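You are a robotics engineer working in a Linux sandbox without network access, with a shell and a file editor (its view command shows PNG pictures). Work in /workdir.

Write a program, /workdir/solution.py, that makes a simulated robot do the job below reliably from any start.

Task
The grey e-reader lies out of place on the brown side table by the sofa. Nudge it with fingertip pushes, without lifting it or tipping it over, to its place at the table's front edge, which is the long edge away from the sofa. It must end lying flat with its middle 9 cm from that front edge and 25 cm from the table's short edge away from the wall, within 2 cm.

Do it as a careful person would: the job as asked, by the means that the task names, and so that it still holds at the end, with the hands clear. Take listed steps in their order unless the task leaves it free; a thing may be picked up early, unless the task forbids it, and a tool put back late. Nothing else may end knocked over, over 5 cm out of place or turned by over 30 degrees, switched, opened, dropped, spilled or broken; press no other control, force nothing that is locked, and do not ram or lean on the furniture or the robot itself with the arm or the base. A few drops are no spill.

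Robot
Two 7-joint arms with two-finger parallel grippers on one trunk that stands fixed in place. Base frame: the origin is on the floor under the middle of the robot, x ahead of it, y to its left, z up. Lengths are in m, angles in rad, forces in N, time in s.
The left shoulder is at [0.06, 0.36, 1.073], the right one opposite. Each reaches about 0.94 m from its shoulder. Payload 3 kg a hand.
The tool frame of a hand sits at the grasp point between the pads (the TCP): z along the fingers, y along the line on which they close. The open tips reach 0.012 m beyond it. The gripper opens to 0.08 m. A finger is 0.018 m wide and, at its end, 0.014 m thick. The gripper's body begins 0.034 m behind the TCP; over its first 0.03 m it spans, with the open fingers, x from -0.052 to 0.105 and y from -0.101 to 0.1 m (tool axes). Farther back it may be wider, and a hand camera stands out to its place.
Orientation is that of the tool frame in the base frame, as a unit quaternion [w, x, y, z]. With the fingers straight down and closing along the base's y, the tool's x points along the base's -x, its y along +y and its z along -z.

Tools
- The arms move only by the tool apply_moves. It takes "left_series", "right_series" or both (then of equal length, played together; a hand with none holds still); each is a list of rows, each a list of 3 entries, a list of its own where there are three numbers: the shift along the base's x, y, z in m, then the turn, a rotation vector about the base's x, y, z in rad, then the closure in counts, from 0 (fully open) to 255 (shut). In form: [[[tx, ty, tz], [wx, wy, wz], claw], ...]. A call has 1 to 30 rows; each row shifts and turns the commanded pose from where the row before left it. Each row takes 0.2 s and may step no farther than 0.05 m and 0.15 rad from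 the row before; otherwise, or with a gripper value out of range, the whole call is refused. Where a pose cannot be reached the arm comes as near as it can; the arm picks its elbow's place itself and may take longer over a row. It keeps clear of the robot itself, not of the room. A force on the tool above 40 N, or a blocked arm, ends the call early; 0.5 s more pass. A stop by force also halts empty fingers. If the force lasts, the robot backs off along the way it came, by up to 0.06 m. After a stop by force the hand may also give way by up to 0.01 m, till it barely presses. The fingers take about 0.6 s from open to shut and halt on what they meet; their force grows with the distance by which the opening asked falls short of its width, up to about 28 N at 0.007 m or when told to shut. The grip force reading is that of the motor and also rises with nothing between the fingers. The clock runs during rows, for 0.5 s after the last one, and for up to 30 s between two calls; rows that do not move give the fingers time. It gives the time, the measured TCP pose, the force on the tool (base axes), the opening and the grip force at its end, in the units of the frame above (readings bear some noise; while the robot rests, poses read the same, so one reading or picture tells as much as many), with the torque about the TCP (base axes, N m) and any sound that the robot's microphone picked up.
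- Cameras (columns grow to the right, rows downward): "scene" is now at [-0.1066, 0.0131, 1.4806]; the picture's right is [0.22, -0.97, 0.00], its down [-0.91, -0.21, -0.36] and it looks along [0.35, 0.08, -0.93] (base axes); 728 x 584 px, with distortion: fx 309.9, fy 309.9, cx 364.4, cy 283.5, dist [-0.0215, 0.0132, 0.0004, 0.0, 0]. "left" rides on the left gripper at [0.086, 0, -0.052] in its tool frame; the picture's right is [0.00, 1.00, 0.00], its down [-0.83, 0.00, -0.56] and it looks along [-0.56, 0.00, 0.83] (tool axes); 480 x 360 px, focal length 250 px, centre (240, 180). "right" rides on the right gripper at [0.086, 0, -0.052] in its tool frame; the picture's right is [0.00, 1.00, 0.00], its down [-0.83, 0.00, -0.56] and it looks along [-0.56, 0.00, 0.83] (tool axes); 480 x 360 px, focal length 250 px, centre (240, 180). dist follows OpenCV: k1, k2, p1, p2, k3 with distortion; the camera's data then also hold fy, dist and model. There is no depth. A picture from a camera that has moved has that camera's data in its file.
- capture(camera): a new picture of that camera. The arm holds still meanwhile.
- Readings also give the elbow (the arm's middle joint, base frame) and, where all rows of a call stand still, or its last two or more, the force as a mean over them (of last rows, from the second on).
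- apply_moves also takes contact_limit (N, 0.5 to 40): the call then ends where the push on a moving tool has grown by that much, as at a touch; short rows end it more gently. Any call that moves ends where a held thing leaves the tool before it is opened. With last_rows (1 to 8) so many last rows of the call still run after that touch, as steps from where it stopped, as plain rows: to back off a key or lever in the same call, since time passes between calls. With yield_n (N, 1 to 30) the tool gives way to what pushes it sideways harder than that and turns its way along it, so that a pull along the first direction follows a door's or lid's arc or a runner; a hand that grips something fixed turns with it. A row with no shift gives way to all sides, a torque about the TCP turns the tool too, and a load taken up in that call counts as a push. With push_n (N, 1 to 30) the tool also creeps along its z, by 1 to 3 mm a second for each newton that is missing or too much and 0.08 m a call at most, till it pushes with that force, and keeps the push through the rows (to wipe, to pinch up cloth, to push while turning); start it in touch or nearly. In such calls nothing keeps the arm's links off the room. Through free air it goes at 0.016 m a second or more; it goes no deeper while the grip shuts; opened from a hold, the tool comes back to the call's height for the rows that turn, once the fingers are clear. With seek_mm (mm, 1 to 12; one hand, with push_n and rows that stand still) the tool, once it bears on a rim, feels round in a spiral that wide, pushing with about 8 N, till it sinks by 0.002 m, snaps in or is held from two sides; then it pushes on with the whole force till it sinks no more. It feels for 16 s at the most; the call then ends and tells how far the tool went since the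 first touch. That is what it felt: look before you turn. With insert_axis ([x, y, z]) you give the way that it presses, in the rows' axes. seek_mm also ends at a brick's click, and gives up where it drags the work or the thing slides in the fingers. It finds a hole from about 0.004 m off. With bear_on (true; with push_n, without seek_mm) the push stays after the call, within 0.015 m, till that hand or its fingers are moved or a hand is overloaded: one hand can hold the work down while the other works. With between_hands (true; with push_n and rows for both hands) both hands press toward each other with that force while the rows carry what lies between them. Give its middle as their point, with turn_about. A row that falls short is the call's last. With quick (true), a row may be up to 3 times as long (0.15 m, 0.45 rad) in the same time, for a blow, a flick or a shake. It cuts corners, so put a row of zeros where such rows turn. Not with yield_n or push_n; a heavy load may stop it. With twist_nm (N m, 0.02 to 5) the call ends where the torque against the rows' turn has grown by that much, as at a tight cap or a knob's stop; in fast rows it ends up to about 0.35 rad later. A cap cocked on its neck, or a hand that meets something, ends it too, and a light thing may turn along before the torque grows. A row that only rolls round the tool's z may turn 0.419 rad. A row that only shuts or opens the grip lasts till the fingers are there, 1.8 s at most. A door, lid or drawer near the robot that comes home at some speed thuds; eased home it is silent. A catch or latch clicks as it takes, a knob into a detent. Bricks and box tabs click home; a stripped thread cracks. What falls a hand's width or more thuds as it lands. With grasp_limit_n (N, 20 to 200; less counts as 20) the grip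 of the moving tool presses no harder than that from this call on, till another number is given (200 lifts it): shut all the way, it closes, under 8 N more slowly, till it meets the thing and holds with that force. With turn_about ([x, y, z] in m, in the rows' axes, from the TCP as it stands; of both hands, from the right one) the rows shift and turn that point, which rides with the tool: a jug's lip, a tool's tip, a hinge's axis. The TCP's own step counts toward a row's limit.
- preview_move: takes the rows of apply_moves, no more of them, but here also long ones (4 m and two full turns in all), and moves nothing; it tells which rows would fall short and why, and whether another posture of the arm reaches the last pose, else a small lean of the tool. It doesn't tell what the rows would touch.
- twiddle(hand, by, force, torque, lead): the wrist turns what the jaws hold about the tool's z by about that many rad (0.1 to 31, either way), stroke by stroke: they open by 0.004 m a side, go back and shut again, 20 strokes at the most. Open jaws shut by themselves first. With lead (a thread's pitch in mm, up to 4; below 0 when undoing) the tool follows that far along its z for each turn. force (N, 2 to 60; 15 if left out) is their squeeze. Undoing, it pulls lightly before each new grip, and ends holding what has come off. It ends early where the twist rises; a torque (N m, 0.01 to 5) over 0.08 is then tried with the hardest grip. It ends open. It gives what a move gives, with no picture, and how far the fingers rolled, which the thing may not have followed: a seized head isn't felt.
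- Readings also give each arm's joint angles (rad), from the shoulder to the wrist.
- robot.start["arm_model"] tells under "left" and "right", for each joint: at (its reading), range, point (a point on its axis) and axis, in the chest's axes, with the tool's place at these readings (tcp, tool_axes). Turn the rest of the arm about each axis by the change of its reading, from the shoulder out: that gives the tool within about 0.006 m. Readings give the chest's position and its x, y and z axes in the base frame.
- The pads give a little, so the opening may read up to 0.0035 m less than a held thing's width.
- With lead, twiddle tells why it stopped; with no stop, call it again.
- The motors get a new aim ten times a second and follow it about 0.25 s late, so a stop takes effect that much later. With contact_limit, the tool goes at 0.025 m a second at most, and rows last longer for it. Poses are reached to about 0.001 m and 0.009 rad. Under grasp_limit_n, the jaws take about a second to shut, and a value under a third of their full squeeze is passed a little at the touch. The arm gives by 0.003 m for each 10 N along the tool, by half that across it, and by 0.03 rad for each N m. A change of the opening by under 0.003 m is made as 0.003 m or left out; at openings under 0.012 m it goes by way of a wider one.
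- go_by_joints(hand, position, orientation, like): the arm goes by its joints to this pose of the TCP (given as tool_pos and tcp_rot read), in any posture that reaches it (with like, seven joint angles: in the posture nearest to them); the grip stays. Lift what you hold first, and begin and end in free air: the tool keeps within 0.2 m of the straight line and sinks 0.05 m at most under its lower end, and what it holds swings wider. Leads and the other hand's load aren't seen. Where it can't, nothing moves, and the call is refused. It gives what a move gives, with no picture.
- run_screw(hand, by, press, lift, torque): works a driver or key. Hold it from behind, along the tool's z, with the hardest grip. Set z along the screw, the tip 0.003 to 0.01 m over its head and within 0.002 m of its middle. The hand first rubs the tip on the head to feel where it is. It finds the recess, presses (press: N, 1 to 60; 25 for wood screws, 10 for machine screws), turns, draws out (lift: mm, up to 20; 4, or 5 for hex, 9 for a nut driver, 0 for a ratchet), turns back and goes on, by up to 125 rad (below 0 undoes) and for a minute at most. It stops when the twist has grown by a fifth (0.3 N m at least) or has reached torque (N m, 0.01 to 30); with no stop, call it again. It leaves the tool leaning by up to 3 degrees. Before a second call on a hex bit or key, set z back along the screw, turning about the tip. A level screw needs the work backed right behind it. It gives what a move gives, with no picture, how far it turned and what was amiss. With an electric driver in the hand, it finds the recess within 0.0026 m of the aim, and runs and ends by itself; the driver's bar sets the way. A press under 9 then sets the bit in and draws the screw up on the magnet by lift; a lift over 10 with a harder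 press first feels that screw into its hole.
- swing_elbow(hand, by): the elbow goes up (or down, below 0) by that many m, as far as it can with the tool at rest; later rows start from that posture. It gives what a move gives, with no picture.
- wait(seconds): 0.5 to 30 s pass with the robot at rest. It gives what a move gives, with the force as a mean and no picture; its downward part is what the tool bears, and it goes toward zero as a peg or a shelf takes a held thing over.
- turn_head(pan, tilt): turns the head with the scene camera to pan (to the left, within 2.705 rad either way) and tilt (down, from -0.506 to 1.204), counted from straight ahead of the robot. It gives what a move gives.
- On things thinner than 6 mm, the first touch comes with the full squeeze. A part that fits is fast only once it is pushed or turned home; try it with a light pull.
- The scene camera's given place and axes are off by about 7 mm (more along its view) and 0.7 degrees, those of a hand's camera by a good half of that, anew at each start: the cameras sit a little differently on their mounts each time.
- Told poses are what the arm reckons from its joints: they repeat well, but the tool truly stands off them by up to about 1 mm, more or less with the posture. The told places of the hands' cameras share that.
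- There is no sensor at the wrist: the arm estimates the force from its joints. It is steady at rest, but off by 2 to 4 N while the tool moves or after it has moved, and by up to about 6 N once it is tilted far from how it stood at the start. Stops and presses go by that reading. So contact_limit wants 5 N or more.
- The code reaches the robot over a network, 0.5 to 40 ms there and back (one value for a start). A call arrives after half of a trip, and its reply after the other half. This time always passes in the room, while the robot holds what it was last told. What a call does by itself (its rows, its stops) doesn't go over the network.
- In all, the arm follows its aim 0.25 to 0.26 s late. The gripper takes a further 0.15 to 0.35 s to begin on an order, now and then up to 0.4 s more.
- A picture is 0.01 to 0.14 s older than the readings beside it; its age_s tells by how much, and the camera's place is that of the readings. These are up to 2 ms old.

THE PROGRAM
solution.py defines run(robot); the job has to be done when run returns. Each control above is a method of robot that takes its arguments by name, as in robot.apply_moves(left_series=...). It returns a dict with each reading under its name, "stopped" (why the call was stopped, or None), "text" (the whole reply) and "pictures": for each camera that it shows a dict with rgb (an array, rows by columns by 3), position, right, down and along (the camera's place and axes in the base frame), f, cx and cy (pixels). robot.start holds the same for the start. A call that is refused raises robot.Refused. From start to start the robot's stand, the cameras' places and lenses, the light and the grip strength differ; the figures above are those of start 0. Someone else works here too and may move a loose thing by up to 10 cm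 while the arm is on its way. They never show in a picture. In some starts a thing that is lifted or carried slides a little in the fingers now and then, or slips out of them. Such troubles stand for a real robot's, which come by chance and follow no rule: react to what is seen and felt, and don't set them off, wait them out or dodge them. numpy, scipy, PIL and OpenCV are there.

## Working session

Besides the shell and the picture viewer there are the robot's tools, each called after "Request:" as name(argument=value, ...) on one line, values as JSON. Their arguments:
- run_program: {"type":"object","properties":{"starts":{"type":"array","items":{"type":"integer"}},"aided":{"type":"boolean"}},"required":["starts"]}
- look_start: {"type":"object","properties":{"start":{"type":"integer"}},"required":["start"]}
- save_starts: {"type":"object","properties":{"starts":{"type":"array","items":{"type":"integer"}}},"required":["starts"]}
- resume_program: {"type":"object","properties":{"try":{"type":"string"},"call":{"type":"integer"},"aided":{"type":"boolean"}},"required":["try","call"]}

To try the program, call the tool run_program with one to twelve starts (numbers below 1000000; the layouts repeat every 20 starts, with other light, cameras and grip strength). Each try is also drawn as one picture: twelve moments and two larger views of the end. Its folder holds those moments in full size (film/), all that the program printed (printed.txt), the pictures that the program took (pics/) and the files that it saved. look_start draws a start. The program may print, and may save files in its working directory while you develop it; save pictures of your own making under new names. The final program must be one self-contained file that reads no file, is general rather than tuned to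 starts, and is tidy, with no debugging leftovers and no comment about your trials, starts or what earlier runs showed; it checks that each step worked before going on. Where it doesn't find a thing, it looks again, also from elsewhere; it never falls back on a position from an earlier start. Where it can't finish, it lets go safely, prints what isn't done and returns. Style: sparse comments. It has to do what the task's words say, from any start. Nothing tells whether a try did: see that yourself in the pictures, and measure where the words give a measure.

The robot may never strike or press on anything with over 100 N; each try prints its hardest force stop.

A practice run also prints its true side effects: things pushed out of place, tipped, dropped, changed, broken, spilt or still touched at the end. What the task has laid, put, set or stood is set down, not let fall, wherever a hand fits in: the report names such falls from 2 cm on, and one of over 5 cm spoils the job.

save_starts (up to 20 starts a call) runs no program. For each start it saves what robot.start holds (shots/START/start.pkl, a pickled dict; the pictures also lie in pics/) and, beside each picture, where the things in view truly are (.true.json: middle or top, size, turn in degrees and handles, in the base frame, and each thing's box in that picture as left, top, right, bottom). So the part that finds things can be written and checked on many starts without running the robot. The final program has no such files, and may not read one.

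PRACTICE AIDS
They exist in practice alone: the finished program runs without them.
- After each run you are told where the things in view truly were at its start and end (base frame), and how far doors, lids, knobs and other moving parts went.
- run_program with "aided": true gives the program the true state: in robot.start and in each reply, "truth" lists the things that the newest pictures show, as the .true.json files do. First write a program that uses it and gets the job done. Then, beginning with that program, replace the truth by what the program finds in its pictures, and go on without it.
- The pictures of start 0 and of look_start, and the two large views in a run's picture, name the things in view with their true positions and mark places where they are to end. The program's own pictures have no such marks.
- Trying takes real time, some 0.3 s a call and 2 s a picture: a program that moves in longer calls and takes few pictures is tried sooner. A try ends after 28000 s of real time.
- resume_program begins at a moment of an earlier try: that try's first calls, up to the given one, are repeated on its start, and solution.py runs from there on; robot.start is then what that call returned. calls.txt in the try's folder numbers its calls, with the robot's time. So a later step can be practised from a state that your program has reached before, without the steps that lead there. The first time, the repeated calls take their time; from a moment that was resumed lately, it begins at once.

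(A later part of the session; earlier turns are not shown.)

View /workdir/runs/015_start203449/film.png

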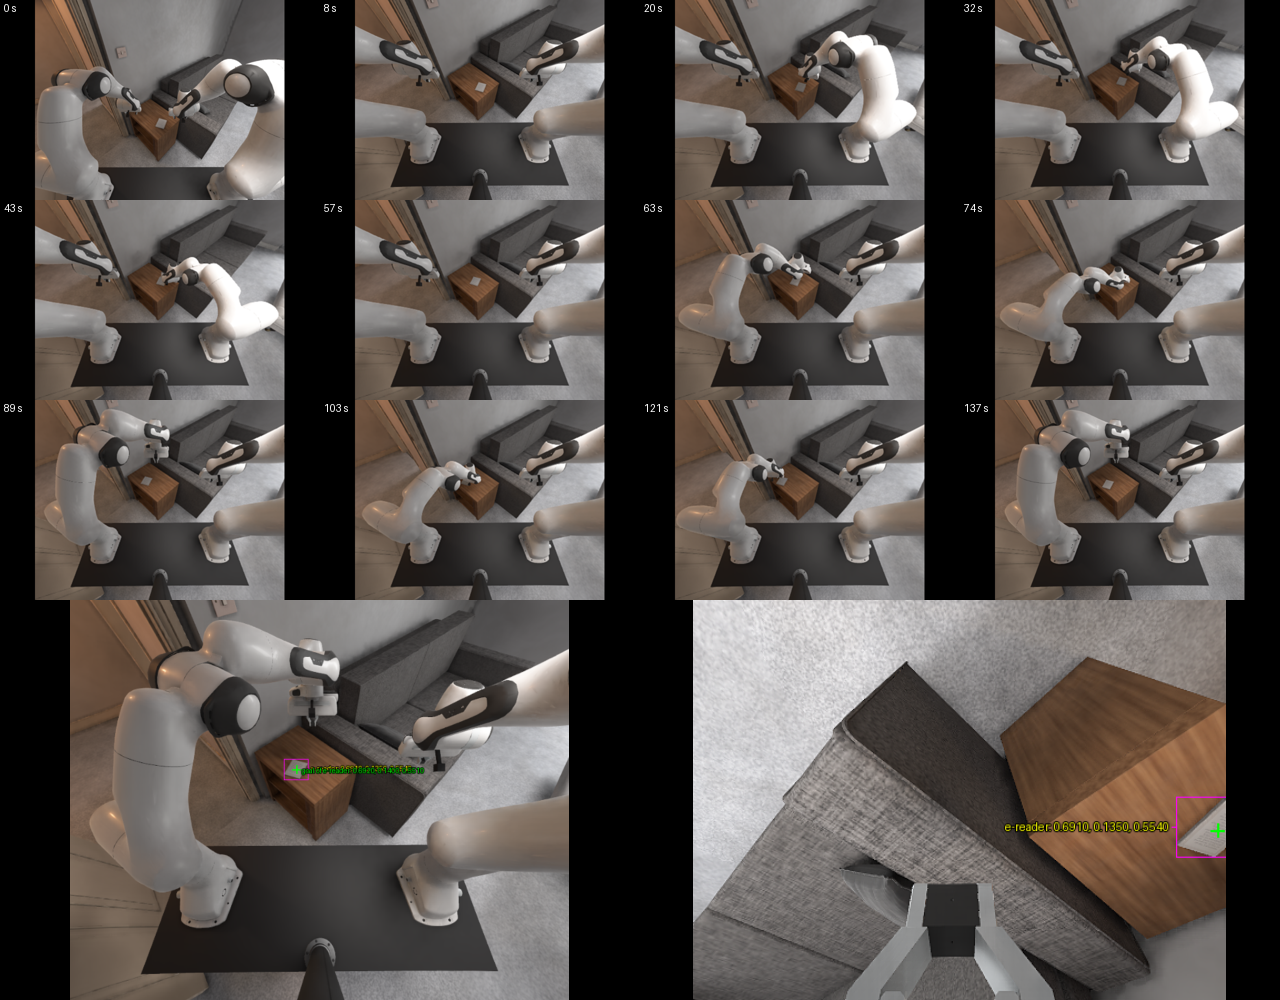

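```bash
cd /workdir && grep -n '#' solution.py; grep -n -E 'print|open\(|truth|pickle|sleep' solution.py; wc -l solution.py
```

```text
13:PLACE = np.array([0.25, 0.09])  # from the short edge away from the wall, from the front edge
21:# The hand, in the tool frame.
24:TIP_EDGE = np.array([0.0075, 0.0, 0.0105])  # the end of the shut fingers that the camera sees
29:# The arms.
32:ARM_LENGTH = 0.719  # shoulder to wrist
37:# Heights of the fingertips over the table, and the sizes of a push.
46:SLIP = 0.4  # of the finger along the edge, for each metre that the e-reader goes sideways
48:# A level rectangle: middle (x, y), direction of its first axis, half sizes, height of its top.
50:# The tool's attitude: fingers down, turned by yaw, then tipped by a level rotation vector.
52:# A way to push: the arm, the direction of the push and the tool's turn from it in quarter turns, its lean in degrees.
55:# How a hand's camera sits: the fingertips' match, pixel and half width, and its offset in the tool frame.
82:# ---------------------------------------------------------------- seeing
151:        # A side that faces the camera is outlined by its lower edge.
224:        # The robot stands on the open floor, so the edges away from wall and sofa are those that face it.
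259:# ---------------------------------------------------------------- planning
304:    # Halfway, the line of the push goes through the e-reader's middle, so that it doesn't turn.
315:    # A finger's back carries the edge along at a slant; the fingers' narrow sides slip more.
362:# ---------------------------------------------------------------- acting
460:        self.z = None  # of the table's top
461:        self.trim = 0.0  # of the pushing height
593:            elif pushed and length > 0.02:  # the fingertips passed over it
586:                print("No push that would help is within reach.")
605:        print(f"Not done: the e-reader is not known to be in its place, as {trouble}.")
609:            print(f"The hand is not clear of the table: {trouble}.")
612:    print(f"{'Done' if error < TOLERANCE else 'Not done'}: the e-reader's middle is {from_front:.1f} cm "
613 solution.py
```

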